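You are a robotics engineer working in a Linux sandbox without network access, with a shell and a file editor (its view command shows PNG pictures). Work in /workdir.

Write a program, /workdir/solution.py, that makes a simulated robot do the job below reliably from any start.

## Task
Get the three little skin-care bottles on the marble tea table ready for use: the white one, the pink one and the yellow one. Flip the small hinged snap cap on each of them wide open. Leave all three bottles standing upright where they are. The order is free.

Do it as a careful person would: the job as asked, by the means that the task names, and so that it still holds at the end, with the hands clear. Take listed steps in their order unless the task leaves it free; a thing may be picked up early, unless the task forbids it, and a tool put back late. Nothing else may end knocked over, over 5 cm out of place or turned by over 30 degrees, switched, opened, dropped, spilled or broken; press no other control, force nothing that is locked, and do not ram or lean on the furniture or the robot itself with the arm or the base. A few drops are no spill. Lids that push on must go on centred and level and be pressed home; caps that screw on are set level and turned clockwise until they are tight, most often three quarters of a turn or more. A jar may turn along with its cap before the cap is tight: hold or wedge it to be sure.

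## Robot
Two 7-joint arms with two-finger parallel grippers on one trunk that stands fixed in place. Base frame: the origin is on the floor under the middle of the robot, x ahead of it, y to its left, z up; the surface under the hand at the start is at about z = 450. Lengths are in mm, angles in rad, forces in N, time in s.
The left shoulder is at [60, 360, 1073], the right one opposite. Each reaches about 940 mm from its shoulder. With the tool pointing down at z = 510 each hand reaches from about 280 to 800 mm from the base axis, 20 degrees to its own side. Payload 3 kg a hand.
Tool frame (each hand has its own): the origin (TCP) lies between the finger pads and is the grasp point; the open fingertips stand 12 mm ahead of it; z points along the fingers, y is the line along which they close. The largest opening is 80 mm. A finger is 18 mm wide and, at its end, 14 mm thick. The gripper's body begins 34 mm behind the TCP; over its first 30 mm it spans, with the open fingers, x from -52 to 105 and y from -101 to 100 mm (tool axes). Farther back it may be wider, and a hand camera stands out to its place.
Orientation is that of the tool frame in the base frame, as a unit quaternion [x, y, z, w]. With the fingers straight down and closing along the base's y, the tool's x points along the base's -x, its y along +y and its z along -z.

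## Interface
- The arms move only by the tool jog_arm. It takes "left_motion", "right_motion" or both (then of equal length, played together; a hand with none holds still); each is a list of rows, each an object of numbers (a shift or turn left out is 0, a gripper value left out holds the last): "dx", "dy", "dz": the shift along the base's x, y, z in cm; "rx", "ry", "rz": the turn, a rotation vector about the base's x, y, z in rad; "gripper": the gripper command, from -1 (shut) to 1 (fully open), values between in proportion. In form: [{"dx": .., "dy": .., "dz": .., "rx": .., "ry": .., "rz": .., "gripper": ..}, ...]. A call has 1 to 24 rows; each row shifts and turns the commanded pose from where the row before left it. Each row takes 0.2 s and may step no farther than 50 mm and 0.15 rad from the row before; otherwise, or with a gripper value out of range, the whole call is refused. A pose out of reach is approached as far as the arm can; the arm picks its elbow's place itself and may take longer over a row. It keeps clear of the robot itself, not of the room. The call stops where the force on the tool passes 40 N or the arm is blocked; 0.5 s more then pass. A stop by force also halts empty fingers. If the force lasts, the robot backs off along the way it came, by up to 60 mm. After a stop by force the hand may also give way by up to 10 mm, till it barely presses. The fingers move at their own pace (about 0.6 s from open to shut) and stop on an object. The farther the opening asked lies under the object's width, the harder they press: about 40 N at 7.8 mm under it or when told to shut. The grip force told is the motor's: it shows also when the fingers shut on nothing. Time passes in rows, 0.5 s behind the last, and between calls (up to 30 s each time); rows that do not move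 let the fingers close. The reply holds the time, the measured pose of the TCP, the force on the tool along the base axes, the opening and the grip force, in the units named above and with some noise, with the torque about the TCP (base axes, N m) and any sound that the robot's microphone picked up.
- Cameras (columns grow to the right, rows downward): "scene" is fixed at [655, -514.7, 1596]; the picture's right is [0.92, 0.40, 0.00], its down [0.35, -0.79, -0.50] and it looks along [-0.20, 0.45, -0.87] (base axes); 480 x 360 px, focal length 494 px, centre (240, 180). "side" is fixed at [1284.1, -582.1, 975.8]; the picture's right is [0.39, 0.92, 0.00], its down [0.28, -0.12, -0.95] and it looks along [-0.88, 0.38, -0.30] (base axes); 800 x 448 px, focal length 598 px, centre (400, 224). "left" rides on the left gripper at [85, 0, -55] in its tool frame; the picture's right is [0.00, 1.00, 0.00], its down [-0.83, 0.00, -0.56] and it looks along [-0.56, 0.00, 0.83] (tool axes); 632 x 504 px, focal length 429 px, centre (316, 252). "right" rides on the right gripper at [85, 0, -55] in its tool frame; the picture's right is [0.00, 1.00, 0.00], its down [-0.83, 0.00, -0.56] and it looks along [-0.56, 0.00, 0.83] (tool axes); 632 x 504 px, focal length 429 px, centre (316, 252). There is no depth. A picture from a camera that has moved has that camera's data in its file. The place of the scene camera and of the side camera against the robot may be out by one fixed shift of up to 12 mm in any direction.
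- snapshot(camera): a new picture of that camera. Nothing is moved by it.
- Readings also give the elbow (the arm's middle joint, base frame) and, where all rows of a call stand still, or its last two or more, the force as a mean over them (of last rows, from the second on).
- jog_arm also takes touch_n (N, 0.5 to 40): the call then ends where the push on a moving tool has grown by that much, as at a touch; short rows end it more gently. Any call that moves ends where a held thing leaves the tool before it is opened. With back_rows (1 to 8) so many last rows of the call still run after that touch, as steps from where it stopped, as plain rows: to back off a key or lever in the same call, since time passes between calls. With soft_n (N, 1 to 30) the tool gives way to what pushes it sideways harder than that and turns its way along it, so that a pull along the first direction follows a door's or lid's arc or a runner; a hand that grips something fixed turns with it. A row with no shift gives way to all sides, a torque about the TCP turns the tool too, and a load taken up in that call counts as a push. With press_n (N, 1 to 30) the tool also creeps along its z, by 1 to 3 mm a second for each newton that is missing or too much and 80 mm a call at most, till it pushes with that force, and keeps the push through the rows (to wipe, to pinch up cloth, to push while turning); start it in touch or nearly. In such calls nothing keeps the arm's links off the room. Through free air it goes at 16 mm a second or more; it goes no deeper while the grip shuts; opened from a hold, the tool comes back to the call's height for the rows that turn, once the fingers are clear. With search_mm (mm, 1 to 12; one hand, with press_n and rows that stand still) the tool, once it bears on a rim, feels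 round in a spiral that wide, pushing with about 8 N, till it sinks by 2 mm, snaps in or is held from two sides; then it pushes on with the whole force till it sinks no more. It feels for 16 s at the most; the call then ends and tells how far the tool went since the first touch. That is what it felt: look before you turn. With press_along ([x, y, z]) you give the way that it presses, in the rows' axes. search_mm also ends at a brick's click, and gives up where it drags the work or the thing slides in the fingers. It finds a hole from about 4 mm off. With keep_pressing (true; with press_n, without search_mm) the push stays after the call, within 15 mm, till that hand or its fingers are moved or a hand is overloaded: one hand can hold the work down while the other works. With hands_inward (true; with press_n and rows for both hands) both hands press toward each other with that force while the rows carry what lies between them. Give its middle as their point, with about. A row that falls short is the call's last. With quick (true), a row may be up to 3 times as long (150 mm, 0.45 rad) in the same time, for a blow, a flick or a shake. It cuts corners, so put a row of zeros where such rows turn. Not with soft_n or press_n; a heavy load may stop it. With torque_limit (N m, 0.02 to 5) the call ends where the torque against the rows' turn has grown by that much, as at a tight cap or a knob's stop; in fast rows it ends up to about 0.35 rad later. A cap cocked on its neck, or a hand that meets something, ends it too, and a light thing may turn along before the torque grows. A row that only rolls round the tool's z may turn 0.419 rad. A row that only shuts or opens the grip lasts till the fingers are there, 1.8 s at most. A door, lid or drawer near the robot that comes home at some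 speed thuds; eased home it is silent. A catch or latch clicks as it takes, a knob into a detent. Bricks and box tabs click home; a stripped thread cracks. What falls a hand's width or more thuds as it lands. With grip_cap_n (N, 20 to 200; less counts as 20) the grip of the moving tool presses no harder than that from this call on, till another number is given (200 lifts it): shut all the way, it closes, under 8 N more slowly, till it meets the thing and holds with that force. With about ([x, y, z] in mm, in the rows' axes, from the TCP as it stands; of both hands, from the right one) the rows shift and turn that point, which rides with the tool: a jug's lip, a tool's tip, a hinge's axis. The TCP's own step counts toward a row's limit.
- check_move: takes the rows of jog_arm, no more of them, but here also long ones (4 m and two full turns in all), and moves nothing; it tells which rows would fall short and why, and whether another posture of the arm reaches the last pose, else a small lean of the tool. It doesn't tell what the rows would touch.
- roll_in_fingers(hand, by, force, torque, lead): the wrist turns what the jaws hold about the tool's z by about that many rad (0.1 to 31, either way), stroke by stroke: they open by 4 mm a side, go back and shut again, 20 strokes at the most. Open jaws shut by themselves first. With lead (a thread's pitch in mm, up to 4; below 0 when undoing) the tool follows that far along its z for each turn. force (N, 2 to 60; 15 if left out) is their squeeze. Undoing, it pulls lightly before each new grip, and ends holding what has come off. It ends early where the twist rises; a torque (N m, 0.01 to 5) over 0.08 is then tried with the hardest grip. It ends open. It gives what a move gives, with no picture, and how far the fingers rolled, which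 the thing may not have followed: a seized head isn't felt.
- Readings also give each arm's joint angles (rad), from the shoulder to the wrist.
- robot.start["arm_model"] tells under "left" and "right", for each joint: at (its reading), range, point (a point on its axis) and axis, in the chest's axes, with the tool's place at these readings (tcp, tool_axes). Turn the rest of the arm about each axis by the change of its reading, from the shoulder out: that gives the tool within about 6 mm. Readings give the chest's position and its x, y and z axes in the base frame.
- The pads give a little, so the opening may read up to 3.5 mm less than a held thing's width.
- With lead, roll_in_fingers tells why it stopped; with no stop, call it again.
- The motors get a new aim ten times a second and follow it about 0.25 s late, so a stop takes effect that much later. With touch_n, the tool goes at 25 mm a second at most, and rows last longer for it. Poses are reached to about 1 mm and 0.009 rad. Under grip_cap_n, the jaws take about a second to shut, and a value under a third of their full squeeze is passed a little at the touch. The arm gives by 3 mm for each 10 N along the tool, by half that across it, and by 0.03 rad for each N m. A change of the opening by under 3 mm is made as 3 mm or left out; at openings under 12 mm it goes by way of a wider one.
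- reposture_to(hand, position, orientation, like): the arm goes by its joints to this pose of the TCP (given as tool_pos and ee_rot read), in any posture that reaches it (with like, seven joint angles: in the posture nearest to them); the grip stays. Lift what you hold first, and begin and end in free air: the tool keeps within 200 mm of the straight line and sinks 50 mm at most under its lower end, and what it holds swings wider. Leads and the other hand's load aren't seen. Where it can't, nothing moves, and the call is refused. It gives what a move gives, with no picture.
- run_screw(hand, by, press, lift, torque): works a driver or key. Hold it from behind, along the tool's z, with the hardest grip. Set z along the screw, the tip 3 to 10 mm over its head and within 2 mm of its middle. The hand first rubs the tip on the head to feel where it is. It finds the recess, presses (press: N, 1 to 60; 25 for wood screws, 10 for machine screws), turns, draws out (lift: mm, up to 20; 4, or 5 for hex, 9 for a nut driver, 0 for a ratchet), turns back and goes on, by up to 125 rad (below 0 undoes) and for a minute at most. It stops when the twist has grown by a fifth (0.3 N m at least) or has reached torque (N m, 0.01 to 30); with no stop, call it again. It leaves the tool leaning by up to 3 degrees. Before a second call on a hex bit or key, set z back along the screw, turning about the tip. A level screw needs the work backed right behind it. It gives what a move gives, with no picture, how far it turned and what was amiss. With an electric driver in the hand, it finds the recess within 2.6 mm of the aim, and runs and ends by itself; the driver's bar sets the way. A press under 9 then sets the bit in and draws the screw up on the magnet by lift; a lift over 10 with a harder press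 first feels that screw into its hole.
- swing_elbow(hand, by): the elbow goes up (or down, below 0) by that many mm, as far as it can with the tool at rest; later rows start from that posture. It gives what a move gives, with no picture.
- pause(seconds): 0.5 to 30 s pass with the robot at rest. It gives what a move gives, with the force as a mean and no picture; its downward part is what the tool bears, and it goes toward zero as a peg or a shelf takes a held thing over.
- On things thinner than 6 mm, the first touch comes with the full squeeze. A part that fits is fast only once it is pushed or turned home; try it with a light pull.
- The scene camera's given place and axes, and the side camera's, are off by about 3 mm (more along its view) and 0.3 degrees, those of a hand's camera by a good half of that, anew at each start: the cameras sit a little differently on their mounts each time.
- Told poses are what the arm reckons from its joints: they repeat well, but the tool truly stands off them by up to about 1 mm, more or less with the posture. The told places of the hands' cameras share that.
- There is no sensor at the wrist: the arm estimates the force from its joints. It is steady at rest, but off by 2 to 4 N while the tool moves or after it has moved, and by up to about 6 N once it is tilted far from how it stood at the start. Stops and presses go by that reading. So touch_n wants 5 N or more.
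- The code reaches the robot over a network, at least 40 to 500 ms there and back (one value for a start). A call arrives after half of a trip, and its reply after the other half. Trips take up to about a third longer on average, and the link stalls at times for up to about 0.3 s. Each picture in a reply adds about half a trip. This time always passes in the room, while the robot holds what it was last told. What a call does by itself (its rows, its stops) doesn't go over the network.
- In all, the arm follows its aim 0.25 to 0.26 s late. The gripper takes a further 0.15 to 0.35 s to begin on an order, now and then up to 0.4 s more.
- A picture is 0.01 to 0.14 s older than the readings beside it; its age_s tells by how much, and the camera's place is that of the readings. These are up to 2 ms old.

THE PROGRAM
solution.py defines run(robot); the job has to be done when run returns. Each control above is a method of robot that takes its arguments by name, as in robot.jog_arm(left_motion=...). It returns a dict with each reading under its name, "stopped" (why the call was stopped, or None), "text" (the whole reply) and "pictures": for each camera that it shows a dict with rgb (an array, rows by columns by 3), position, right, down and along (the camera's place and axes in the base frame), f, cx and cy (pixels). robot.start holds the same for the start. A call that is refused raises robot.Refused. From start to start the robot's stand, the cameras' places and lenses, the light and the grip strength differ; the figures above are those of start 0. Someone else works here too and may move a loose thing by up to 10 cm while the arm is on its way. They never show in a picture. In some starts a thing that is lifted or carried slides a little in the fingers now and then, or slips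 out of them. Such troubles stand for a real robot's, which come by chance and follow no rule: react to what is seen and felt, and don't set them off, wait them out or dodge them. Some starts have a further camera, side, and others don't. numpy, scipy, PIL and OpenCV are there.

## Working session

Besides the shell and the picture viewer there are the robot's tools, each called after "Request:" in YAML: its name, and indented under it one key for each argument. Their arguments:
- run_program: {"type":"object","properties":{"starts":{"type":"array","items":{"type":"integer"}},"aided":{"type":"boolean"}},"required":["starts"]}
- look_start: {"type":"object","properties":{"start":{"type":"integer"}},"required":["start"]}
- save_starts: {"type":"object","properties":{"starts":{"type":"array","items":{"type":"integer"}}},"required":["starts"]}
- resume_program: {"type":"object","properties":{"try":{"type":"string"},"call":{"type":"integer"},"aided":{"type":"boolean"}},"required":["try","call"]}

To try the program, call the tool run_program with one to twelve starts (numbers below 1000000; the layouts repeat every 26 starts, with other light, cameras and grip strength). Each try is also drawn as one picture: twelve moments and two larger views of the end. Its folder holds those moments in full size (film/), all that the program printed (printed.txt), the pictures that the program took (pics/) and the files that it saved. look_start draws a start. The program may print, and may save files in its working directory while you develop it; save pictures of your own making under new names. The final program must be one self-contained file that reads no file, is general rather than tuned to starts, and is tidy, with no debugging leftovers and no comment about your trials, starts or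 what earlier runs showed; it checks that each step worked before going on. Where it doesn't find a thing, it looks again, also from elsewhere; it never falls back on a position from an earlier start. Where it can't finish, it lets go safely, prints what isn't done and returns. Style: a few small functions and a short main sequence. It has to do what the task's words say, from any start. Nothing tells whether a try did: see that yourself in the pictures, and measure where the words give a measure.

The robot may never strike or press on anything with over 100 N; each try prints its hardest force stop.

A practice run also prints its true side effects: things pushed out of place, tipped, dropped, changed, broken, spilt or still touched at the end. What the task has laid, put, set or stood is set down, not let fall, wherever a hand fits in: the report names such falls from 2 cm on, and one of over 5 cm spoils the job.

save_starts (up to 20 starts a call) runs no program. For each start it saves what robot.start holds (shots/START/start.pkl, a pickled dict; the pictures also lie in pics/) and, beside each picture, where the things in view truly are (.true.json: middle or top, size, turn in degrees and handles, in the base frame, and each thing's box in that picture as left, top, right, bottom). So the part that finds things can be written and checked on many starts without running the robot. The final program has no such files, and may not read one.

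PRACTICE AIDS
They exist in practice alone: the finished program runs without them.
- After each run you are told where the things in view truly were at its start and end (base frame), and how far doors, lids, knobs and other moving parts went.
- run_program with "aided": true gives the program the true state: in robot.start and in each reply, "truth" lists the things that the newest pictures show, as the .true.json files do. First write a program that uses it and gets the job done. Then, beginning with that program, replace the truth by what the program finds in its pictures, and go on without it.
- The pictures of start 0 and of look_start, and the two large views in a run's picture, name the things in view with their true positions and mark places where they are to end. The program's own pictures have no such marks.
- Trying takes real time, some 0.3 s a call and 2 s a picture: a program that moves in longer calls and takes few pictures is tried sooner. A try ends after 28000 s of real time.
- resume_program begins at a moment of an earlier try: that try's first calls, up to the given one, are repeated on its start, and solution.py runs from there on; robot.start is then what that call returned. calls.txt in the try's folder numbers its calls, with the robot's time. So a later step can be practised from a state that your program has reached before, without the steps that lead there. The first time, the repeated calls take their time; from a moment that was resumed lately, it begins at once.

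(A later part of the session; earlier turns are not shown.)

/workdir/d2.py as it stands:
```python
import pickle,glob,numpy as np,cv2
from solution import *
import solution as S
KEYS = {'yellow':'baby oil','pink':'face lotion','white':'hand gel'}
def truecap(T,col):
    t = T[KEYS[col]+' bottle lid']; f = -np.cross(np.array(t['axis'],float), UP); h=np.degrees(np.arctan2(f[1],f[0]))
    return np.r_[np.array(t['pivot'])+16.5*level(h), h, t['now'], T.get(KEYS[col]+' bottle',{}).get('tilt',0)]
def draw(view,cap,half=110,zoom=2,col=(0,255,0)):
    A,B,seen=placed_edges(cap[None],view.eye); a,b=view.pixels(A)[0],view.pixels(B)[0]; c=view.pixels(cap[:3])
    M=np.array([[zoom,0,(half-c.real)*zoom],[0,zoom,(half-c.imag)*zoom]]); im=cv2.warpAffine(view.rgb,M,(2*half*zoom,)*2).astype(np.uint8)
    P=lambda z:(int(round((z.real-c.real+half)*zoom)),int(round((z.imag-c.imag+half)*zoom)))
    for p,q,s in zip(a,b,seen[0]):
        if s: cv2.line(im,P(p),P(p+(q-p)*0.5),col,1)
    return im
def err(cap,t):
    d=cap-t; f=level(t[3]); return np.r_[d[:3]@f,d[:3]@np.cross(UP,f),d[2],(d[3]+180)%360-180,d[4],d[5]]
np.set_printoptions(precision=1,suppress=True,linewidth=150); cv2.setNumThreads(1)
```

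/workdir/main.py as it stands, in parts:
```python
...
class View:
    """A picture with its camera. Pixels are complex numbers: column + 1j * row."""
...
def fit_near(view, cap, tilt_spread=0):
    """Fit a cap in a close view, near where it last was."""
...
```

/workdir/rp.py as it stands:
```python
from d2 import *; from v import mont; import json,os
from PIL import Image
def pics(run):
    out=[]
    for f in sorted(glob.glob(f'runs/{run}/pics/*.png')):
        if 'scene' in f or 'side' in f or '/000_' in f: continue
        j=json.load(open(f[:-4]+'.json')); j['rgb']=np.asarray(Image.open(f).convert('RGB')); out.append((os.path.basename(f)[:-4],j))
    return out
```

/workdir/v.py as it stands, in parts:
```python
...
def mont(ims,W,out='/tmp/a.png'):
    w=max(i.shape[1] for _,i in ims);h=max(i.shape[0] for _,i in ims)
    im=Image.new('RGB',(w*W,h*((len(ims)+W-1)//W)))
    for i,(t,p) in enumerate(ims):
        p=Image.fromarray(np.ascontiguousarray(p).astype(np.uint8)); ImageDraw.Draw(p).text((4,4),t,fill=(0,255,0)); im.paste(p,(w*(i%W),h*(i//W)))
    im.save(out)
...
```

```bash
cd /workdir && cp main.py solution.py && cp main.py sol_v4.py && python - <<'E'
import ast,re
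src=open('solution.py').read(); t=ast.parse(src)
names={n.id for n in ast.walk(t) if isinstance(n,ast.Name) and isinstance(n.ctx,ast.Store)}|{n.name for n in ast.walk(t) if isinstance(n,(ast.FunctionDef,ast.ClassDef))}
print('used once:',[n for n in names if len(re.findall(r'\b'+n+r'\b',src))<2])
print(re.findall(r'open\(|truth|pickle|import os',src))
E
sed -n 20,50p solution.py
```

```text
used once: []
[]
UP = np.array([0.0, 0.0, 1.0])
RANDOM = np.random.default_rng(0)

# The cap, in its own axes: x points to the tab.
HEADING, LID, TILT = 3, 4, 5
CAP_RADIUS, LID_HEIGHT, COLLAR_HEIGHT = 15.8, 10.0, 18.5
TAB_TIP, TAB_HALF_WIDTH, TAB_UNDERSIDE = 20.6, 6.4, 6.1
HINGE, HINGE_AXIS = np.array([-16.5, 0.0, 0.0]), np.array([0.0, -1.0, 0.0])
AJAR, UPRIGHT, WIDE_OPEN, END_STOP = 10, 55, 138, 150

# Heights: the table, about that of the lids on it, and one that clears all that stands there.
TABLE_Z = 450
LID_Z, TRAVEL_Z = TABLE_Z + 145, TABLE_Z + 430

# The hand camera in tool axes, and where it sees the open fingers.
CAMERA_AT, CAMERA_ALONG = np.array([85.0, 0.0, -55.0]), np.array([-0.56, 0.0, 0.83])
FINGERS_IN_PICTURE = np.s_[370:, :160], np.s_[370:, -160:]

# Places for a hand, as bearing (inward from straight ahead) and distance from its shoulder.
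LOOKOUTS, PARKED = ((35, 460), (10, 540), (50, 380), (10, 380), (50, 560)), (-25, 420)
BEST_REACH, FULL_REACH = 600, 790

# Lean and roll of the hand, in order of preference.
SLANTS = ((15, 0), (15, 8), (15, 16), (15, 24), (10, 24), (4, 28))

# One pry after another: the force on the bottle, and how much deeper the lid is taken.
PRIES = ((16, 0), (20, 2), (13, -2), (22, 0))
PRY_ANGLE, TILT_LIMIT = 27, 7

# A stroke: the fingers' opening, how far their working edge lies across from the TCP, and the
# path of that edge, ahead of the hinge and above it.
```

Request:
run_program:
  starts: [116,117,118,119,120,121,122,123,124,125,126,127]

```text
start 116: the program ran to its end; ended at 282 s after 155 calls; force stops 0; side effects: none; picture: runs/024_start116/film.png
truly, at the start (base frame, mm): hand gel bottle lid middle [715.0, -90.0, 593.0], turned to -0.0 degrees (shut 0.0, open 150.0); face lotion bottle lid middle [429.0, 20.0, 593.0], turned to -0.0 degrees (shut 0.0, open 150.0); baby oil bottle lid middle [449.0, 220.0, 583.0], turned to -0.0 degrees (shut 0.0, open 150.0); remote control middle [641.0, -243.0, 565.0], turned 145.0 degrees; baby oil bottle middle [450.0, 220.0, 514.0], turned -90.0 degrees; snack tub middle [680.0, -270.0, 530.0], turned 145.0 degrees; snack tub middle [665.0, -485.0, 618.0], turned 145.0 degrees; hand gel bottle middle [715.0, -90.0, 519.0], turned 145.0 degrees; fruit bowl middle [395.0, -280.0, 509.0], turned 145.0 degrees; mandarin middle [415.0, -240.0, 477.0], turned -80.0 degrees; food tub lid middle [665.0, -485.0, 542.0], turned 145.0 degrees; mandarin middle [421.0, -316.0, 477.0], turned -130.0 degrees; mandarin middle [353.0, -285.0, 477.0], turned 180.0 degrees; face lotion bottle middle [430.0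, 20.0, 519.0], turned -90.0 degrees; food tub middle [665.0, -485.0, 497.0], turned 145.0 degrees; wipes pack middle [900.0, 400.0, 487.0], turned 180.0 degrees
truly, at the end (base frame, mm): hand gel bottle lid middle [696.0, -117.0, 593.0], turned to 150.0 degrees (shut 0.0, open 150.0); face lotion bottle lid middle [463.0, 20.0, 594.0], turned to 145.9 degrees (shut 0.0, open 150.0); baby oil bottle lid middle [483.0, 220.0, 584.0], turned to 145.2 degrees (shut 0.0, open 150.0); snack tub middle [665.0, -485.0, 618.0], turned 145.0 degrees; water flask cap middle [790.0, -600.0, 730.0], turned 145.0 degrees; food tub lid middle [665.0, -485.0, 542.0], turned 145.0 degrees
truly, parts that move: hand gel bottle lid turns from 0 (shut) to 150 (open) degrees: -0 at the start, -0 to 150 on the way, 150 at the end; face lotion bottle lid turns from 0 (shut) to 150 (open) degrees: -0 at the start, -0 to 145.9 on the way, 145.9 at the end; baby oil bottle lid turns from 0 (shut) to 150 (open) degrees: -0 at the start, -0 to 145.2 on the way, 145.2 at the end
white bottle: right hand to [702. -93.]
  the lid stands at 0 degrees
  the lid stands at 21 degrees
  the lid stands at 68 degrees
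  the lid stands at 150 degrees
pink bottle: right hand to [427.  15.]
  the lid stands at 0 degrees
  the lid stands at 30 degrees
  the lid stands at 67 degrees
  the lid stands at 146 degrees
yellow bottle: right hand to [448. 219.]
  the lid stands at 0 degrees
  the lid stands at 28 degrees
  the lid stands at 62 degrees
  the lid stands at 144 degrees
All three caps are wide open.

start 117: the program ran to its end; ended at 262 s after 151 calls; force stops 0; side effects: none; picture: runs/024_start117/film.png
truly, at the start (base frame, mm): hand gel bottle lid middle [715.0, -139.0, 593.0], turned to -0.0 degrees (shut 0.0, open 150.0); face lotion bottle lid middle [429.0, -30.0, 593.0], turned to -0.0 degrees (shut 0.0, open 150.0); baby oil bottle lid middle [449.0, 170.0, 583.0], turned to -0.0 degrees (shut 0.0, open 150.0); remote control middle [641.0, -293.0, 565.0], turned 145.0 degrees; snack tub middle [680.0, -320.0, 530.0], turned 145.0 degrees; fruit bowl middle [395.0, -330.0, 509.0], turned 145.0 degrees; snack tub middle [665.0, -535.0, 618.0], turned 145.0 degrees; baby oil bottle middle [450.0, 170.0, 514.0], turned -90.0 degrees; mandarin middle [415.0, -290.0, 477.0], turned -80.0 degrees; mandarin middle [421.0, -366.0, 477.0], turned -130.0 degrees; food tub lid middle [665.0, -535.0, 542.0], turned 145.0 degrees; mandarin middle [353.0, -335.0, 477.0], turned -180.0 degrees; hand gel bottle middle [715.0, -140.0, 519.0], turned 145.0 degrees; face lotion bottle middle [430.0, -30.0, 519.0], turned -90.0 degrees; wipes pack middle [900.0, 350.0, 487.0], turned 180.0 degrees
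truly, at the end (base frame, mm): hand gel bottle lid middle [696.0, -168.0, 593.0], turned to 150.0 degrees (shut 0.0, open 150.0); face lotion bottle lid middle [467.0, -30.0, 593.0], turned to 148.2 degrees (shut 0.0, open 150.0); baby oil bottle lid middle [484.0, 170.0, 583.0], turned to 150.0 degrees (shut 0.0, open 150.0); snack tub middle [665.0, -535.0, 618.0], turned 145.0 degrees; water flask cap middle [790.0, -650.0, 730.0], turned 145.0 degrees; food tub lid middle [665.0, -535.0, 542.0], turned 145.0 degrees; fruit bowl middle [395.0, -330.0, 509.0], turned 145.0 degrees; mandarin middle [421.0, -366.0, 477.0], turned -130.0 degrees; remote control middle [641.0, -293.0, 565.0], turned 145.0 degrees
truly, parts that move: hand gel bottle lid turns from 0 (shut) to 150 (open) degrees: -0 at the start, -0 to 150 on the way, 150 at the end; face lotion bottle lid turns from 0 (shut) to 150 (open) degrees: -0 at the start, -0 to 148.2 on the way, 148.2 at the end; baby oil bottle lid turns from 0 (shut) to 150 (open) degrees: -0 at the start, -0 to 150 on the way, 150 at the end
white bottle: right hand to [ 699. -139.]
  the lid stands at 0 degrees
  the lid stands at 18 degrees
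  the lid stands at 69 degrees
  the lid stands at 149 degrees
pink bottle: left hand to [430. -32.]
  the lid stands at 0 degrees
  the lid stands at 20 degrees
  the lid stands at 69 degrees
  the lid stands at 149 degrees
yellow bottle: right hand to [449. 167.]
  the lid stands at 0 degrees
  the lid stands at 32 degrees
  the lid stands at 72 degrees
  the lid stands at 150 degrees
All three caps are wide open.

start 118: the program ran to its end; ended at 290 s after 156 calls; force stops 0; side effects: none; picture: runs/024_start118/film.png
truly, at the start (base frame, mm): hand gel bottle lid middle [715.0, -90.0, 593.0], turned to -0.0 degrees (shut 0.0, open 150.0); face lotion bottle lid middle [429.0, 20.0, 593.0], turned to -0.0 degrees (shut 0.0, open 150.0); baby oil bottle lid middle [449.0, 220.0, 583.0], turned to -0.0 degrees (shut 0.0, open 150.0); remote control middle [641.0, -243.0, 565.0], turned 145.0 degrees; snack tub middle [680.0, -270.0, 530.0], turned 145.0 degrees; fruit bowl middle [395.0, -280.0, 509.0], turned 145.0 degrees; mandarin middle [415.0, -240.0, 477.0], turned -80.0 degrees; snack tub middle [665.0, -485.0, 618.0], turned 145.0 degrees; mandarin middle [421.0, -316.0, 477.0], turned -130.0 degrees; hand gel bottle middle [715.0, -90.0, 519.0], turned 145.0 degrees; mandarin middle [353.0, -285.0, 477.0], turned 180.0 degrees; food tub lid middle [665.0, -485.0, 542.0], turned 145.0 degrees; baby oil bottle middle [450.0, 220.0, 514.0], turned -90.0 degrees; face lotion bottle middle [430.0, 20.0, 519.0], turned -90.0 degrees; food tub middle [665.0, -485.0, 497.0], turned 145.0 degrees; water flask cap middle [790.0, -600.0, 730.0], turned 145.0 degrees
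truly, at the end (base frame, mm): hand gel bottle lid middle [695.0, -118.0, 593.0], turned to 150.0 degrees (shut 0.0, open 150.0); face lotion bottle lid middle [464.0, 20.0, 593.0], turned to 149.5 degrees (shut 0.0, open 150.0); baby oil bottle lid middle [484.0, 220.0, 583.0], turned to 149.6 degrees (shut 0.0, open 150.0); snack tub middle [665.0, -485.0, 618.0], turned 145.0 degrees; water flask cap middle [790.0, -600.0, 730.0], turned 145.0 degrees; food tub lid middle [665.0, -485.0, 542.0], turned 145.0 degrees
truly, parts that move: hand gel bottle lid turns from 0 (shut) to 150 (open) degrees: -0 at the start, -0 to 150 on the way, 150 at the end; face lotion bottle lid turns from 0 (shut) to 150 (open) degrees: -0 at the start, -0 to 149.5 on the way, 149.5 at the end; baby oil bottle lid turns from 0 (shut) to 150 (open) degrees: -0 at the start, -0 to 149.6 on the way, 149.6 at the end
white bottle: right hand to [705. -95.]
  the lid stands at 0 degrees
  the lid stands at 25 degrees
  the lid stands at 74 degrees
  the lid stands at 150 degrees
pink bottle: right hand to [432.  17.]
  the lid stands at 0 degrees
  the lid stands at 25 degrees
  the lid stands at 71 degrees
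  the lid stands at 149 degrees
yellow bottle: right hand to [454. 219.]
  the lid stands at 0 degrees
  the lid stands at 28 degrees
  the lid stands at 71 degrees
  the lid stands at 149 degrees
All three caps are wide open.

start 119: the program ran to its end; ended at 278 s after 155 calls; force stops 0; side effects: none; picture: runs/024_start119/film.png
truly, at the start (base frame, mm): hand gel bottle lid middle [715.0, -140.0, 593.0], turned to -0.0 degrees (shut 0.0, open 150.0); face lotion bottle lid middle [429.0, -30.0, 593.0], turned to -0.0 degrees (shut 0.0, open 150.0); baby oil bottle lid middle [449.0, 170.0, 583.0], turned to -0.0 degrees (shut 0.0, open 150.0); remote control middle [641.0, -293.0, 565.0], turned 145.0 degrees; baby oil bottle middle [450.0, 170.0, 514.0], turned -90.0 degrees; snack tub middle [680.0, -320.0, 530.0], turned 145.0 degrees; hand gel bottle middle [715.0, -140.0, 519.0], turned 145.0 degrees; fruit bowl middle [395.0, -330.0, 509.0], turned 145.0 degrees; face lotion bottle middle [430.0, -30.0, 519.0], turned -90.0 degrees; snack tub middle [665.0, -535.0, 618.0], turned 145.0 degrees; mandarin middle [415.0, -290.0, 477.0], turned -80.0 degrees; mandarin middle [421.0, -366.0, 477.0], turned -130.0 degrees; food tub lid middle [665.0, -535.0, 542.0], turned 145.0 degrees; mandarin middle [353.0, -335.0, 477.0], turned 180.0 degrees
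truly, at the end (base frame, mm): hand gel bottle lid middle [696.0, -168.0, 593.0], turned to 150.0 degrees (shut 0.0, open 150.0); face lotion bottle lid middle [464.0, -31.0, 594.0], turned to 146.6 degrees (shut 0.0, open 150.0); baby oil bottle lid middle [484.0, 170.0, 584.0], turned to 146.9 degrees (shut 0.0, open 150.0); snack tub middle [665.0, -535.0, 618.0], turned 145.0 degrees; water flask cap middle [790.0, -650.0, 730.0], turned 145.0 degrees; food tub lid middle [665.0, -535.0, 542.0], turned 145.0 degrees; fruit bowl middle [395.0, -330.0, 509.0], turned 145.0 degrees; mandarin middle [421.0, -366.0, 477.0], turned -130.0 degrees; remote control middle [641.0, -293.0, 565.0], turned 145.0 degrees
truly, parts that move: hand gel bottle lid turns from 0 (shut) to 150 (open) degrees: -0 at the start, -0 to 150 on the way, 150 at the end; face lotion bottle lid turns from 0 (shut) to 150 (open) degrees: -0 at the start, -0 to 146.6 on the way, 146.6 at the end; baby oil bottle lid turns from 0 (shut) to 150 (open) degrees: -0 at the start, -0 to 146.9 on the way, 146.9 at the end
white bottle: right hand to [ 708. -140.]
  the lid stands at 0 degrees
  the lid stands at 40 degrees
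  the lid stands at 70 degrees
  the lid stands at 150 degrees
pink bottle: left hand to [430. -31.]
  the lid stands at 0 degrees
  the lid stands at 26 degrees
  the lid stands at 69 degrees
  the lid stands at 147 degrees
yellow bottle: right hand to [452. 171.]
  the lid stands at 0 degrees
  the lid stands at 42 degrees
  the lid stands at 66 degrees
  the lid stands at 147 degrees
All three caps are wide open.

start 120: the program ran to its end; ended at 288 s after 160 calls; force stops 0; side effects: none; picture: runs/024_start120/film.png
truly, at the start (base frame, mm): hand gel bottle lid middle [715.0, -90.0, 593.0], turned to -0.0 degrees (shut 0.0, open 150.0); face lotion bottle lid middle [429.0, 20.0, 593.0], turned to -0.0 degrees (shut 0.0, open 150.0); baby oil bottle lid middle [449.0, 220.0, 583.0], turned to -0.0 degrees (shut 0.0, open 150.0); water flask cap middle [790.0, -600.0, 730.0], turned 145.0 degrees; baby oil bottle middle [450.0, 220.0, 514.0], turned -90.0 degrees; water flask middle [790.0, -600.0, 597.0], turned 145.0 degrees; snack tub middle [665.0, -485.0, 618.0], turned 145.0 degrees; food tub lid middle [665.0, -485.0, 542.0], turned 145.0 degrees; food tub middle [665.0, -485.0, 497.0], turned 145.0 degrees
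truly, at the end (base frame, mm): hand gel bottle lid middle [696.0, -118.0, 593.0], turned to 150.0 degrees (shut 0.0, open 150.0); face lotion bottle lid middle [464.0, 20.0, 594.0], turned to 148.0 degrees (shut 0.0, open 150.0); baby oil bottle lid middle [485.0, 220.0, 583.0], turned to 150.0 degrees (shut 0.0, open 150.0); snack tub middle [665.0, -485.0, 618.0], turned 145.0 degrees; water flask cap middle [790.0, -600.0, 730.0], turned 145.0 degrees; food tub lid middle [665.0, -485.0, 542.0], turned 145.0 degrees
truly, parts that move: hand gel bottle lid turns from 0 (shut) to 150 (open) degrees: -0 at the start, -0 to 150 on the way, 150 at the end; face lotion bottle lid turns from 0 (shut) to 150 (open) degrees: -0 at the start, -0 to 148 on the way, 148 at the end; baby oil bottle lid turns from 0 (shut) to 150 (open) degrees: -0 at the start, -0 to 150 on the way, 150 at the end
white bottle: right hand to [717. -92.]
  the lid stands at 1 degrees
  the lid stands at 26 degrees
  the lid stands at 68 degrees
  the lid stands at 150 degrees
pink bottle: right hand to [430.  16.]
  the lid stands at 0 degrees
  the lid stands at 26 degrees
  the lid stands at 71 degrees
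  the lid stands at 148 degrees
yellow bottle: right hand to [452. 219.]
  the lid stands at 0 degrees
  the lid stands at 29 degrees
  the lid stands at 70 degrees
  the lid stands at 150 degrees
All three caps are wide open.

start 121: the program ran to its end; ended at 305 s after 156 calls; force stops 0; side effects: none; picture: runs/024_start121/film.png
truly, at the start (base frame, mm): hand gel bottle lid middle [715.0, -139.0, 593.0], turned to -0.0 degrees (shut 0.0, open 150.0); face lotion bottle lid middle [429.0, -30.0, 593.0], turned to -0.0 degrees (shut 0.0, open 150.0); baby oil bottle lid middle [449.0, 170.0, 583.0], turned to -0.0 degrees (shut 0.0, open 150.0); remote control middle [641.0, -293.0, 565.0], turned 145.0 degrees; baby oil bottle middle [450.0, 170.0, 514.0], turned -90.0 degrees; fruit bowl middle [395.0, -330.0, 509.0], turned 145.0 degrees; mandarin middle [415.0, -290.0, 477.0], turned -80.0 degrees; snack tub middle [680.0, -320.0, 530.0], turned 145.0 degrees; mandarin middle [421.0, -366.0, 477.0], turned -130.0 degrees; snack tub middle [665.0, -535.0, 618.0], turned 145.0 degrees; mandarin middle [353.0, -335.0, 477.0], turned -180.0 degrees; wipes pack middle [900.0, 350.0, 487.0], turned 180.0 degrees; face lotion bottle middle [430.0, -30.0, 519.0], turned -90.0 degrees; hand gel bottle middle [715.0, -140.0, 519.0], turned 145.0 degrees; food tub lid middle [665.0, -535.0, 542.0], turned 145.0 degrees
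truly, at the end (base frame, mm): hand gel bottle lid middle [697.0, -166.0, 593.0], turned to 150.0 degrees (shut 0.0, open 150.0); face lotion bottle lid middle [464.0, -30.0, 594.0], turned to 147.7 degrees (shut 0.0, open 150.0); baby oil bottle lid middle [484.0, 170.0, 583.0], turned to 150.0 degrees (shut 0.0, open 150.0); snack tub middle [665.0, -535.0, 618.0], turned 145.0 degrees; water flask cap middle [790.0, -650.0, 730.0], turned 145.0 degrees; food tub lid middle [665.0, -535.0, 542.0], turned 145.0 degrees; fruit bowl middle [395.0, -330.0, 509.0], turned 145.0 degrees; mandarin middle [421.0, -366.0, 477.0], turned -130.0 degrees; remote control middle [641.0, -293.0, 565.0], turned 145.0 degrees
truly, parts that move: hand gel bottle lid turns from 0 (shut) to 150 (open) degrees: -0 at the start, -0 to 150 on the way, 150 at the end; face lotion bottle lid turns from 0 (shut) to 150 (open) degrees: -0 at the start, -0 to 147.7 on the way, 147.7 at the end; baby oil bottle lid turns from 0 (shut) to 150 (open) degrees: -0 at the start, -0 to 150 on the way, 150 at the end
white bottle: right hand to [ 705. -142.]
  the lid stands at 0 degrees
  the lid stands at 31 degrees
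  the lid stands at 68 degrees
  the lid stands at 150 degrees
pink bottle: left hand to [431. -32.]
  the lid stands at 0 degrees
  the lid stands at 39 degrees
  the lid stands at 65 degrees
  the lid stands at 147 degrees
yellow bottle: right hand to [452. 172.]
  the lid stands at 0 degrees
  the lid stands at 28 degrees
  the lid stands at 70 degrees
  the lid stands at 149 degrees
All three caps are wide open.

start 122: the program ran to its end; ended at 258 s after 157 calls; force stops 0; side effects: none; picture: runs/024_start122/film.png
truly, at the start (base frame, mm): hand gel bottle lid middle [715.0, -89.0, 593.0], turned to -0.0 degrees (shut 0.0, open 150.0); face lotion bottle lid middle [429.0, 20.0, 593.0], turned to -0.0 degrees (shut 0.0, open 150.0); baby oil bottle lid middle [449.0, 220.0, 583.0], turned to -0.0 degrees (shut 0.0, open 150.0); remote control middle [641.0, -243.0, 565.0], turned 145.0 degrees; snack tub middle [680.0, -270.0, 530.0], turned 145.0 degrees; hand gel bottle middle [715.0, -90.0, 519.0], turned 145.0 degrees; fruit bowl middle [395.0, -280.0, 509.0], turned 145.0 degrees; mandarin middle [415.0, -240.0, 477.0], turned -80.0 degrees; baby oil bottle middle [450.0, 220.0, 514.0], turned -90.0 degrees; snack tub middle [665.0, -485.0, 618.0], turned 145.0 degrees; mandarin middle [421.0, -316.0, 477.0], turned -130.0 degrees; face lotion bottle middle [430.0, 20.0, 519.0], turned -90.0 degrees; mandarin middle [353.0, -285.0, 477.0], turned -180.0 degrees; food tub lid middle [665.0, -485.0, 542.0], turned 145.0 degrees
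truly, at the end (base frame, mm): hand gel bottle lid middle [698.0, -116.0, 593.0], turned to 150.0 degrees (shut 0.0, open 150.0); face lotion bottle lid middle [464.0, 20.0, 593.0], turned to 150.0 degrees (shut 0.0, open 150.0); baby oil bottle lid middle [484.0, 220.0, 583.0], turned to 150.0 degrees (shut 0.0, open 150.0); snack tub middle [665.0, -485.0, 618.0], turned 145.0 degrees; water flask cap middle [790.0, -600.0, 730.0], turned 145.0 degrees; food tub lid middle [665.0, -485.0, 542.0], turned 145.0 degrees
truly, parts that move: hand gel bottle lid turns from 0 (shut) to 150 (open) degrees: -0 at the start, -0 to 150 on the way, 150 at the end; face lotion bottle lid turns from 0 (shut) to 150 (open) degrees: -0 at the start, -0 to 150 on the way, 150 at the end; baby oil bottle lid turns from 0 (shut) to 150 (open) degrees: -0 at the start, -0 to 150 on the way, 150 at the end
white bottle: right hand to [713. -91.]
  the lid stands at 2 degrees
  the lid stands at 22 degrees
  the lid stands at 71 degrees
  the lid stands at 150 degrees
pink bottle: right hand to [430.  20.]
  the lid stands at 0 degrees
  the lid stands at 20 degrees
  the lid stands at 72 degrees
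  the lid stands at 149 degrees
yellow bottle: right hand to [453. 227.]
  the lid stands at 0 degrees
  the lid stands at 36 degrees
  the lid stands at 74 degrees
  the lid stands at 149 degrees
All three caps are wide open.

start 123: the program ran to its end; ended at 297 s after 153 calls; force stops 0; side effects: none; picture: runs/024_start123/film.png
truly, at the start (base frame, mm): hand gel bottle lid middle [715.0, -139.0, 593.0], turned to -0.0 degrees (shut 0.0, open 150.0); face lotion bottle lid middle [429.0, -30.0, 593.0], turned to -0.0 degrees (shut 0.0, open 150.0); baby oil bottle lid middle [449.0, 170.0, 583.0], turned to -0.0 degrees (shut 0.0, open 150.0); remote control middle [641.0, -293.0, 565.0], turned 145.0 degrees; baby oil bottle middle [450.0, 170.0, 514.0], turned -90.0 degrees; snack tub middle [680.0, -320.0, 530.0], turned 145.0 degrees; hand gel bottle middle [715.0, -140.0, 519.0], turned 145.0 degrees; fruit bowl middle [395.0, -330.0, 509.0], turned 145.0 degrees; face lotion bottle middle [430.0, -30.0, 519.0], turned -90.0 degrees; mandarin middle [415.0, -290.0, 477.0], turned -80.0 degrees; mandarin middle [421.0, -366.0, 477.0], turned -130.0 degrees; mandarin middle [353.0, -335.0, 477.0], turned -180.0 degrees; snack tub middle [665.0, -535.0, 618.0], turned 145.0 degrees; wipes pack middle [900.0, 350.0, 487.0], turned 180.0 degrees; food tub lid middle [665.0, -535.0, 542.0], turned 145.0 degrees; kitchen roll middle [970.0, 50.0, 580.0], turned -180.0 degrees
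truly, at the end (base frame, mm): hand gel bottle lid middle [696.0, -167.0, 593.0], turned to 149.2 degrees (shut 0.0, open 150.0); face lotion bottle lid middle [464.0, -30.0, 593.0], turned to 149.2 degrees (shut 0.0, open 150.0); baby oil bottle lid middle [484.0, 170.0, 583.0], turned to 148.2 degrees (shut 0.0, open 150.0); snack tub middle [665.0, -535.0, 618.0], turned 145.0 degrees; water flask cap middle [790.0, -650.0, 730.0], turned 145.0 degrees; food tub lid middle [665.0, -535.0, 542.0], turned 145.0 degrees; fruit bowl middle [395.0, -330.0, 509.0], turned 145.0 degrees; mandarin middle [421.0, -366.0, 477.0], turned -130.0 degrees; remote control middle [641.0, -293.0, 565.0], turned 145.0 degrees
truly, parts that move: hand gel bottle lid turns from 0 (shut) to 150 (open) degrees: -0 at the start, -0 to 149.2 on the way, 149.2 at the end; face lotion bottle lid turns from 0 (shut) to 150 (open) degrees: -0 at the start, -0 to 149.2 on the way, 149.2 at the end; baby oil bottle lid turns from 0 (shut) to 150 (open) degrees: -0 at the start, -0 to 148.2 on the way, 148.2 at the end
white bottle: right hand to [ 703. -142.]
  the lid stands at 0 degrees
  the lid stands at 30 degrees
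  the lid stands at 68 degrees
  the lid stands at 148 degrees
pink bottle: left hand to [429. -34.]
  the lid stands at 0 degrees
  the lid stands at 45 degrees
  the lid stands at 66 degrees
  the lid stands at 150 degrees
yellow bottle: right hand to [450. 169.]
  the lid stands at 0 degrees
  the lid stands at 23 degrees
  the lid stands at 70 degrees
  the lid stands at 149 degrees
All three caps are wide open.

start 124: the program ran to its end; ended at 311 s after 164 calls; force stops 0; side effects: none; picture: runs/024_start124/film.png
truly, at the start (base frame, mm): hand gel bottle lid middle [715.0, -139.0, 593.0], turned to -0.0 degrees (shut 0.0, open 150.0); face lotion bottle lid middle [429.0, -30.0, 593.0], turned to -0.0 degrees (shut 0.0, open 150.0); baby oil bottle lid middle [449.0, 170.0, 583.0], turned to -0.0 degrees (shut 0.0, open 150.0); water flask cap middle [790.0, -650.0, 730.0], turned 145.0 degrees; baby oil bottle middle [450.0, 170.0, 514.0], turned -90.0 degrees; snack tub middle [665.0, -535.0, 618.0], turned 145.0 degrees; water flask middle [790.0, -650.0, 597.0], turned 145.0 degrees; wipes pack middle [900.0, 350.0, 487.0], turned 180.0 degrees
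truly, at the end (base frame, mm): hand gel bottle lid middle [696.0, -167.0, 593.0], turned to 150.0 degrees (shut 0.0, open 150.0); face lotion bottle lid middle [463.0, -30.0, 595.0], turned to 143.8 degrees (shut 0.0, open 150.0); baby oil bottle lid middle [484.0, 170.0, 583.0], turned to 150.0 degrees (shut 0.0, open 150.0); snack tub middle [665.0, -535.0, 618.0], turned 145.0 degrees; water flask cap middle [790.0, -650.0, 730.0], turned 145.0 degrees; food tub lid middle [665.0, -535.0, 542.0], turned 145.0 degrees; fruit bowl middle [395.0, -330.0, 509.0], turned 145.0 degrees; mandarin middle [421.0, -366.0, 477.0], turned -130.0 degrees; remote control middle [641.0, -293.0, 565.0], turned 145.0 degrees
truly, parts that move: hand gel bottle lid turns from 0 (shut) to 150 (open) degrees: -0 at the start, -0 to 150 on the way, 150 at the end; face lotion bottle lid turns from 0 (shut) to 150 (open) degrees: -0 at the start, -0 to 143.8 on the way, 143.8 at the end; baby oil bottle lid turns from 0 (shut) to 150 (open) degrees: -0 at the start, -0 to 150 on the way, 150 at the end
white bottle: right hand to [ 702. -137.]
  the lid stands at 0 degrees
  the lid stands at 22 degrees
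  the lid stands at 62 degrees
  the lid stands at 150 degrees
pink bottle: left hand to [429. -29.]
  the lid stands at 0 degrees
  the lid stands at 30 degrees
  the lid stands at 52 degrees
  the lid stands at 64 degrees
  the lid stands at 144 degrees
yellow bottle: right hand to [449. 173.]
  the lid stands at 0 degrees
  the lid stands at 36 degrees
  the lid stands at 64 degrees
  the lid stands at 150 degrees
All three caps are wide open.

start 125: the program ran to its end; ended at 246 s after 156 calls; force stops 0; side effects: none; picture: runs/024_start125/film.png
truly, at the start (base frame, mm): hand gel bottle lid middle [715.0, -140.0, 593.0], turned to -0.0 degrees (shut 0.0, open 150.0); face lotion bottle lid middle [429.0, -30.0, 593.0], turned to -0.0 degrees (shut 0.0, open 150.0); baby oil bottle lid middle [449.0, 170.0, 583.0], turned to -0.0 degrees (shut 0.0, open 150.0); remote control middle [641.0, -293.0, 565.0], turned 145.0 degrees; baby oil bottle middle [450.0, 170.0, 514.0], turned -90.0 degrees; snack tub middle [680.0, -320.0, 530.0], turned 145.0 degrees; fruit bowl middle [395.0, -330.0, 509.0], turned 145.0 degrees; snack tub middle [665.0, -535.0, 618.0], turned 145.0 degrees; mandarin middle [415.0, -290.0, 477.0], turned -80.0 degrees; hand gel bottle middle [715.0, -140.0, 519.0], turned 145.0 degrees; wipes pack middle [900.0, 350.0, 487.0], turned 180.0 degrees; mandarin middle [421.0, -366.0, 477.0], turned -130.0 degrees; face lotion bottle middle [430.0, -30.0, 519.0], turned -90.0 degrees; kitchen roll middle [970.0, 50.0, 580.0], turned 180.0 degrees; food tub lid middle [665.0, -535.0, 542.0], turned 145.0 degrees; mandarin middle [353.0, -335.0, 477.0], turned 180.0 degrees
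truly, at the end (base frame, mm): hand gel bottle lid middle [696.0, -167.0, 593.0], turned to 150.0 degrees (shut 0.0, open 150.0); face lotion bottle lid middle [463.0, -30.0, 594.0], turned to 147.6 degrees (shut 0.0, open 150.0); baby oil bottle lid middle [482.0, 170.0, 583.0], turned to 149.9 degrees (shut 0.0, open 150.0); snack tub middle [665.0, -535.0, 618.0], turned 145.0 degrees; water flask cap middle [790.0, -650.0, 730.0], turned 145.0 degrees; food tub lid middle [665.0, -535.0, 542.0], turned 145.0 degrees; fruit bowl middle [395.0, -330.0, 509.0], turned 145.0 degrees; mandarin middle [421.0, -366.0, 477.0], turned -130.0 degrees; remote control middle [641.0, -293.0, 565.0], turned 145.0 degrees
truly, parts that move: hand gel bottle lid turns from 0 (shut) to 150 (open) degrees: -0 at the start, -0 to 150 on the way, 150 at the end; face lotion bottle lid turns from 0 (shut) to 150 (open) degrees: -0 at the start, -0 to 147.6 on the way, 147.6 at the end; baby oil bottle lid turns from 0 (shut) to 150 (open) degrees: -0 at the start, -0 to 149.9 on the way, 149.9 at the end
white bottle: right hand to [ 705. -140.]
  the lid stands at 0 degrees
  the lid stands at 26 degrees
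  the lid stands at 66 degrees
  the lid stands at 150 degrees
pink bottle: left hand to [429. -33.]
  the lid stands at 0 degrees
  the lid stands at 27 degrees
  the lid stands at 66 degrees
  the lid stands at 148 degrees
yellow bottle: right hand to [450. 170.]
  the lid stands at 0 degrees
  the lid stands at 42 degrees
  the lid stands at 65 degrees
  the lid stands at 150 degrees
All three caps are wide open.

start 126: the program ran to its end; ended at 239 s after 152 calls; force stops 0; side effects: none; picture: runs/024_start126/film.png
truly, at the start (base frame, mm): hand gel bottle lid middle [715.0, -139.0, 593.0], turned to -0.0 degrees (shut 0.0, open 150.0); face lotion bottle lid middle [429.0, -30.0, 593.0], turned to -0.0 degrees (shut 0.0, open 150.0); baby oil bottle lid middle [449.0, 170.0, 583.0], turned to -0.0 degrees (shut 0.0, open 150.0); remote control middle [641.0, -293.0, 565.0], turned 145.0 degrees; snack tub middle [680.0, -320.0, 530.0], turned 145.0 degrees; baby oil bottle middle [450.0, 170.0, 514.0], turned -90.0 degrees; hand gel bottle middle [715.0, -140.0, 519.0], turned 145.0 degrees; fruit bowl middle [395.0, -330.0, 509.0], turned 145.0 degrees; face lotion bottle middle [430.0, -30.0, 519.0], turned -90.0 degrees; mandarin middle [421.0, -366.0, 477.0], turned -130.0 degrees; snack tub middle [665.0, -535.0, 618.0], turned 145.0 degrees; food tub lid middle [665.0, -535.0, 542.0], turned 145.0 degrees
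truly, at the end (base frame, mm): hand gel bottle lid middle [696.0, -168.0, 593.0], turned to 150.0 degrees (shut 0.0, open 150.0); face lotion bottle lid middle [463.0, -30.0, 594.0], turned to 147.4 degrees (shut 0.0, open 150.0); baby oil bottle lid middle [483.0, 170.0, 584.0], turned to 146.4 degrees (shut 0.0, open 150.0); snack tub middle [665.0, -535.0, 618.0], turned 145.0 degrees; water flask cap middle [790.0, -650.0, 730.0], turned 145.0 degrees; food tub lid middle [665.0, -535.0, 542.0], turned 145.0 degrees; fruit bowl middle [395.0, -330.0, 509.0], turned 145.0 degrees; mandarin middle [421.0, -366.0, 477.0], turned -130.0 degrees; remote control middle [641.0, -293.0, 565.0], turned 145.0 degrees
truly, parts that move: hand gel bottle lid turns from 0 (shut) to 150 (open) degrees: -0 at the start, -0 to 150 on the way, 150 at the end; face lotion bottle lid turns from 0 (shut) to 150 (open) degrees: -0 at the start, -0 to 147.4 on the way, 147.4 at the end; baby oil bottle lid turns from 0 (shut) to 150 (open) degrees: -0 at the start, -0 to 146.4 on the way, 146.4 at the end
white bottle: right hand to [ 705. -137.]
  the lid stands at 0 degrees
  the lid stands at 29 degrees
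  the lid stands at 66 degrees
  the lid stands at 150 degrees
pink bottle: left hand to [432. -29.]
  the lid stands at 0 degrees
  the lid stands at 29 degrees
  the lid stands at 66 degrees
  the lid stands at 147 degrees
yellow bottle: right hand to [454. 177.]
  the lid stands at 0 degrees
  the lid stands at 26 degrees
  the lid stands at 66 degrees
  the lid stands at 146 degrees
All three caps are wide open.

start 127: the program ran to its end; ended at 543 s after 285 calls; force stops 0; side effects: flip tipped; flip was pushed out of place; picture: runs/024_start127/film.png
truly, at the start (base frame, mm): hand gel bottle lid middle [715.0, -139.0, 593.0], turned to -0.0 degrees (shut 0.0, open 150.0); face lotion bottle lid middle [429.0, -30.0, 593.0], turned to -0.0 degrees (shut 0.0, open 150.0); baby oil bottle lid middle [449.0, 170.0, 583.0], turned to -0.0 degrees (shut 0.0, open 150.0); remote control middle [641.0, -293.0, 565.0], turned 145.0 degrees; snack tub middle [680.0, -320.0, 530.0], turned 145.0 degrees; hand gel bottle middle [715.0, -140.0, 519.0], turned 145.0 degrees; baby oil bottle middle [450.0, 170.0, 514.0], turned -90.0 degrees; snack tub middle [665.0, -535.0, 618.0], turned 145.0 degrees; face lotion bottle middle [430.0, -30.0, 519.0], turned -90.0 degrees; fruit bowl middle [395.0, -330.0, 509.0], turned 145.0 degrees; food tub lid middle [665.0, -535.0, 542.0], turned 145.0 degrees
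truly, at the end (base frame, mm): hand gel bottle lid middle [696.0, -168.0, 593.0], turned to 149.2 degrees (shut 0.0, open 150.0); face lotion bottle lid middle [602.0, -50.0, 468.0], turned to 28.3 degrees (shut 0.0, open 150.0); baby oil bottle lid middle [484.0, 170.0, 584.0], turned to 148.1 degrees (shut 0.0, open 150.0); snack tub middle [665.0, -535.0, 618.0], turned 145.0 degrees; water flask cap middle [790.0, -650.0, 730.0], turned 145.0 degrees; food tub lid middle [665.0, -535.0, 542.0], turned 145.0 degrees; fruit bowl middle [395.0, -330.0, 509.0], turned 145.0 degrees; mandarin middle [421.0, -366.0, 477.0], turned -130.0 degrees; remote control middle [641.0, -293.0, 565.0], turned 145.0 degrees
truly, parts that move: hand gel bottle lid turns from 0 (shut) to 150 (open) degrees: -0 at the start, -0 to 149.2 on the way, 149.2 at the end; face lotion bottle lid turns from 0 (shut) to 150 (open) degrees: -0 at the start, -0 to 57 on the way, 28.3 at the end; baby oil bottle lid turns from 0 (shut) to 150 (open) degrees: -0 at the start, -0 to 148.1 on the way, 148.1 at the end
white bottle: right hand to [ 698. -143.]
  the lid stands at 0 degrees
  the lid stands at 26 degrees
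  the lid stands at 68 degrees
  the lid stands at 150 degrees
pink bottle: left hand to [428. -33.]
  the lid stands at 0 degrees
  the lid stands at 26 degrees
  the lid stands at 58 degrees
  the cap is not where it was
pink bottle: right hand to [428. -33.]
  no such bottle stands here
pink bottle: left hand to [474.  -7.]
  no such bottle stands here
pink bottle: right hand to [474.  -7.]
  no such bottle stands here
pink bottle: left hand to [448. -66.]
  no such bottle stands here
pink bottle: right hand to [448. -66.]
  no such bottle stands here
pink bottle: left hand to [461.  -4.]
  no such bottle stands here
pink bottle: right hand to [461.  -4.]
  no such bottle stands here
pink bottle: right hand to [475.  18.]
  no such bottle stands here
pink bottle: left hand to [475.  18.]
  no such bottle stands here
pink bottle: left hand to [472. -27.]
  no such bottle stands here
pink bottle: right hand to [472. -27.]
  no such bottle stands here
yellow bottle: right hand to [448. 168.]
  the lid stands at 0 degrees
  the lid stands at 30 degrees
  the lid stands at 65 degrees
  the lid stands at 147 degrees
Not done: the cap of the pink bottle was not seen wide open.
```

```bash
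cd /workdir && ls runs/024_start127/pics | grep png | head -32| tr '\n' ' '; ls runs/024_start127/film; sed -n 50,105p runs/024_start127/calls.txt | tr '\n' ';'; cat > t19.py <<'E'
from rp import *
ims=[]
P=[(n,j) for n,j in pics('024_start127') if 'left' in n]
c=np.array([430,-30,589,180,0,0.])
for n,j in P[2:11]:
    v=View(j); m,c2=fit_near(v,c); print(n,round(m,2),c2,v.eye,np.array(j['along'])*100); ims.append((n,v.rgb))
mont(ims,3)
E
python t19.py
```

```text
000_left.png 000_right.png 000_scene.png 000_side.png 006_right.png 011_right.png 013_right.png 017_right.png 020_right.png 024_right.png 034_right.png 038_right.png 045_right.png 055_right.png 065_right.png 069_right.png 077_left.png 079_left.png 083_left.png 086_left.png 089_left.png 099_left.png 103_left.png 110_left.png 119_left.png 130_left.png 137_right.png 139_right.png 145_left.png 150_left.png 152_left.png 159_right.png 00_0s.png
01_29s.png
02_52s.png
03_78s.png
04_109s.png
05_141s.png
06_168s.png
07_213s.png
08_279s.png
09_351s.png
10_451s.png
11_543s.png
50 79.6 s jog_arm;51 79.7 s check_move;52 81.0 s jog_arm;53 81.1 s snapshot;54 83.6 s jog_arm;55 86.3 s reposture_to;56 86.5 s snapshot;57 91.4 s jog_arm;58 94.0 s reposture_to;59 94.8 s jog_arm;60 97.7 s reposture_to;61 99.3 s jog_arm;62 99.4 s snapshot;63 102.0 s jog_arm;64 102.1 s snapshot;65 109.1 s check_move;66 110.3 s jog_arm;67 110.4 s snapshot;68 111.6 s check_move;69 112.4 s jog_arm;70 112.5 s snapshot;71 113.6 s check_move;72 114.6 s jog_arm;73 114.7 s snapshot;74 115.8 s check_move;75 117.1 s jog_arm;76 119.9 s jog_arm;77 121.8 s jog_arm;78 124.1 s jog_arm;79 126.5 s jog_arm;80 128.9 s jog_arm;81 129.0 s snapshot;82 133.4 s jog_arm;83 135.2 s jog_arm;84 135.3 s snapshot;85 139.0 s jog_arm;86 139.8 s jog_arm;87 140.6 s jog_arm;88 140.7 s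 check_move;89 142.3 s jog_arm;90 142.4 s snapshot;91 143.4 s check_move;92 144.8 s jog_arm;93 147.4 s jog_arm;94 151.2 s jog_arm;95 153.1 s jog_arm;96 153.2 s check_move;97 154.5 s jog_arm;98 154.6 s snapshot;99 155.8 s check_move;100 157.1 s jog_arm;101 159.7 s jog_arm;102 164.2 s jog_arm;103 166.0 s jog_arm;104 166.1 s check_move;105 167.4 s jog_arm;083_left 1.12 [428.1 -25.3 593.8 180.2   0.2   0. ] [409.6  53.8 764.9] [ 22.4 -55.6 -80.1]
086_left 1.11 [427.7 -25.3 593.7 180.    0.    0. ] [409.4  59.1 771.6] [ 21.4 -56.  -80. ]
089_left 1.19 [428.3 -25.8 592.  180.    0.    0. ] [409.   59.7 713.7] [ 21.4 -56.  -80. ]
099_left 1.09 [430.8 -27.5 590.9 180.1  15.2   0. ] [434.5  57.7 659.5] [ -3.6 -56.5 -82.4]
103_left 1.12 [429.3 -26.9 590.9 179.5  25.4   0. ] [445.6  57.9 661.2] [-17.7 -55.9 -81. ]
110_left 1.11 [428.2 -26.  590.9 180.1  26.5   0. ] [412.2  59.3 711.9] [ 20.8 -56.5 -79.9]
119_left 1.11 [428.3 -26.9 590.5 179.9  57.2   0. ] [412.3  59.2 711.1] [ 20.8 -56.4 -79.9]
130_left 0.31 [429.3 -28.7 592.5 261.4 115.    0. ] [409.8  57.7 710.4] [ 21.1 -55.8 -80.3]
145_left 0.35 [438.9 -24.8 597.1 261.6 110.2   0. ] [366.9 144.1 935.3] [ 46.  -32.2 -82.7]
```

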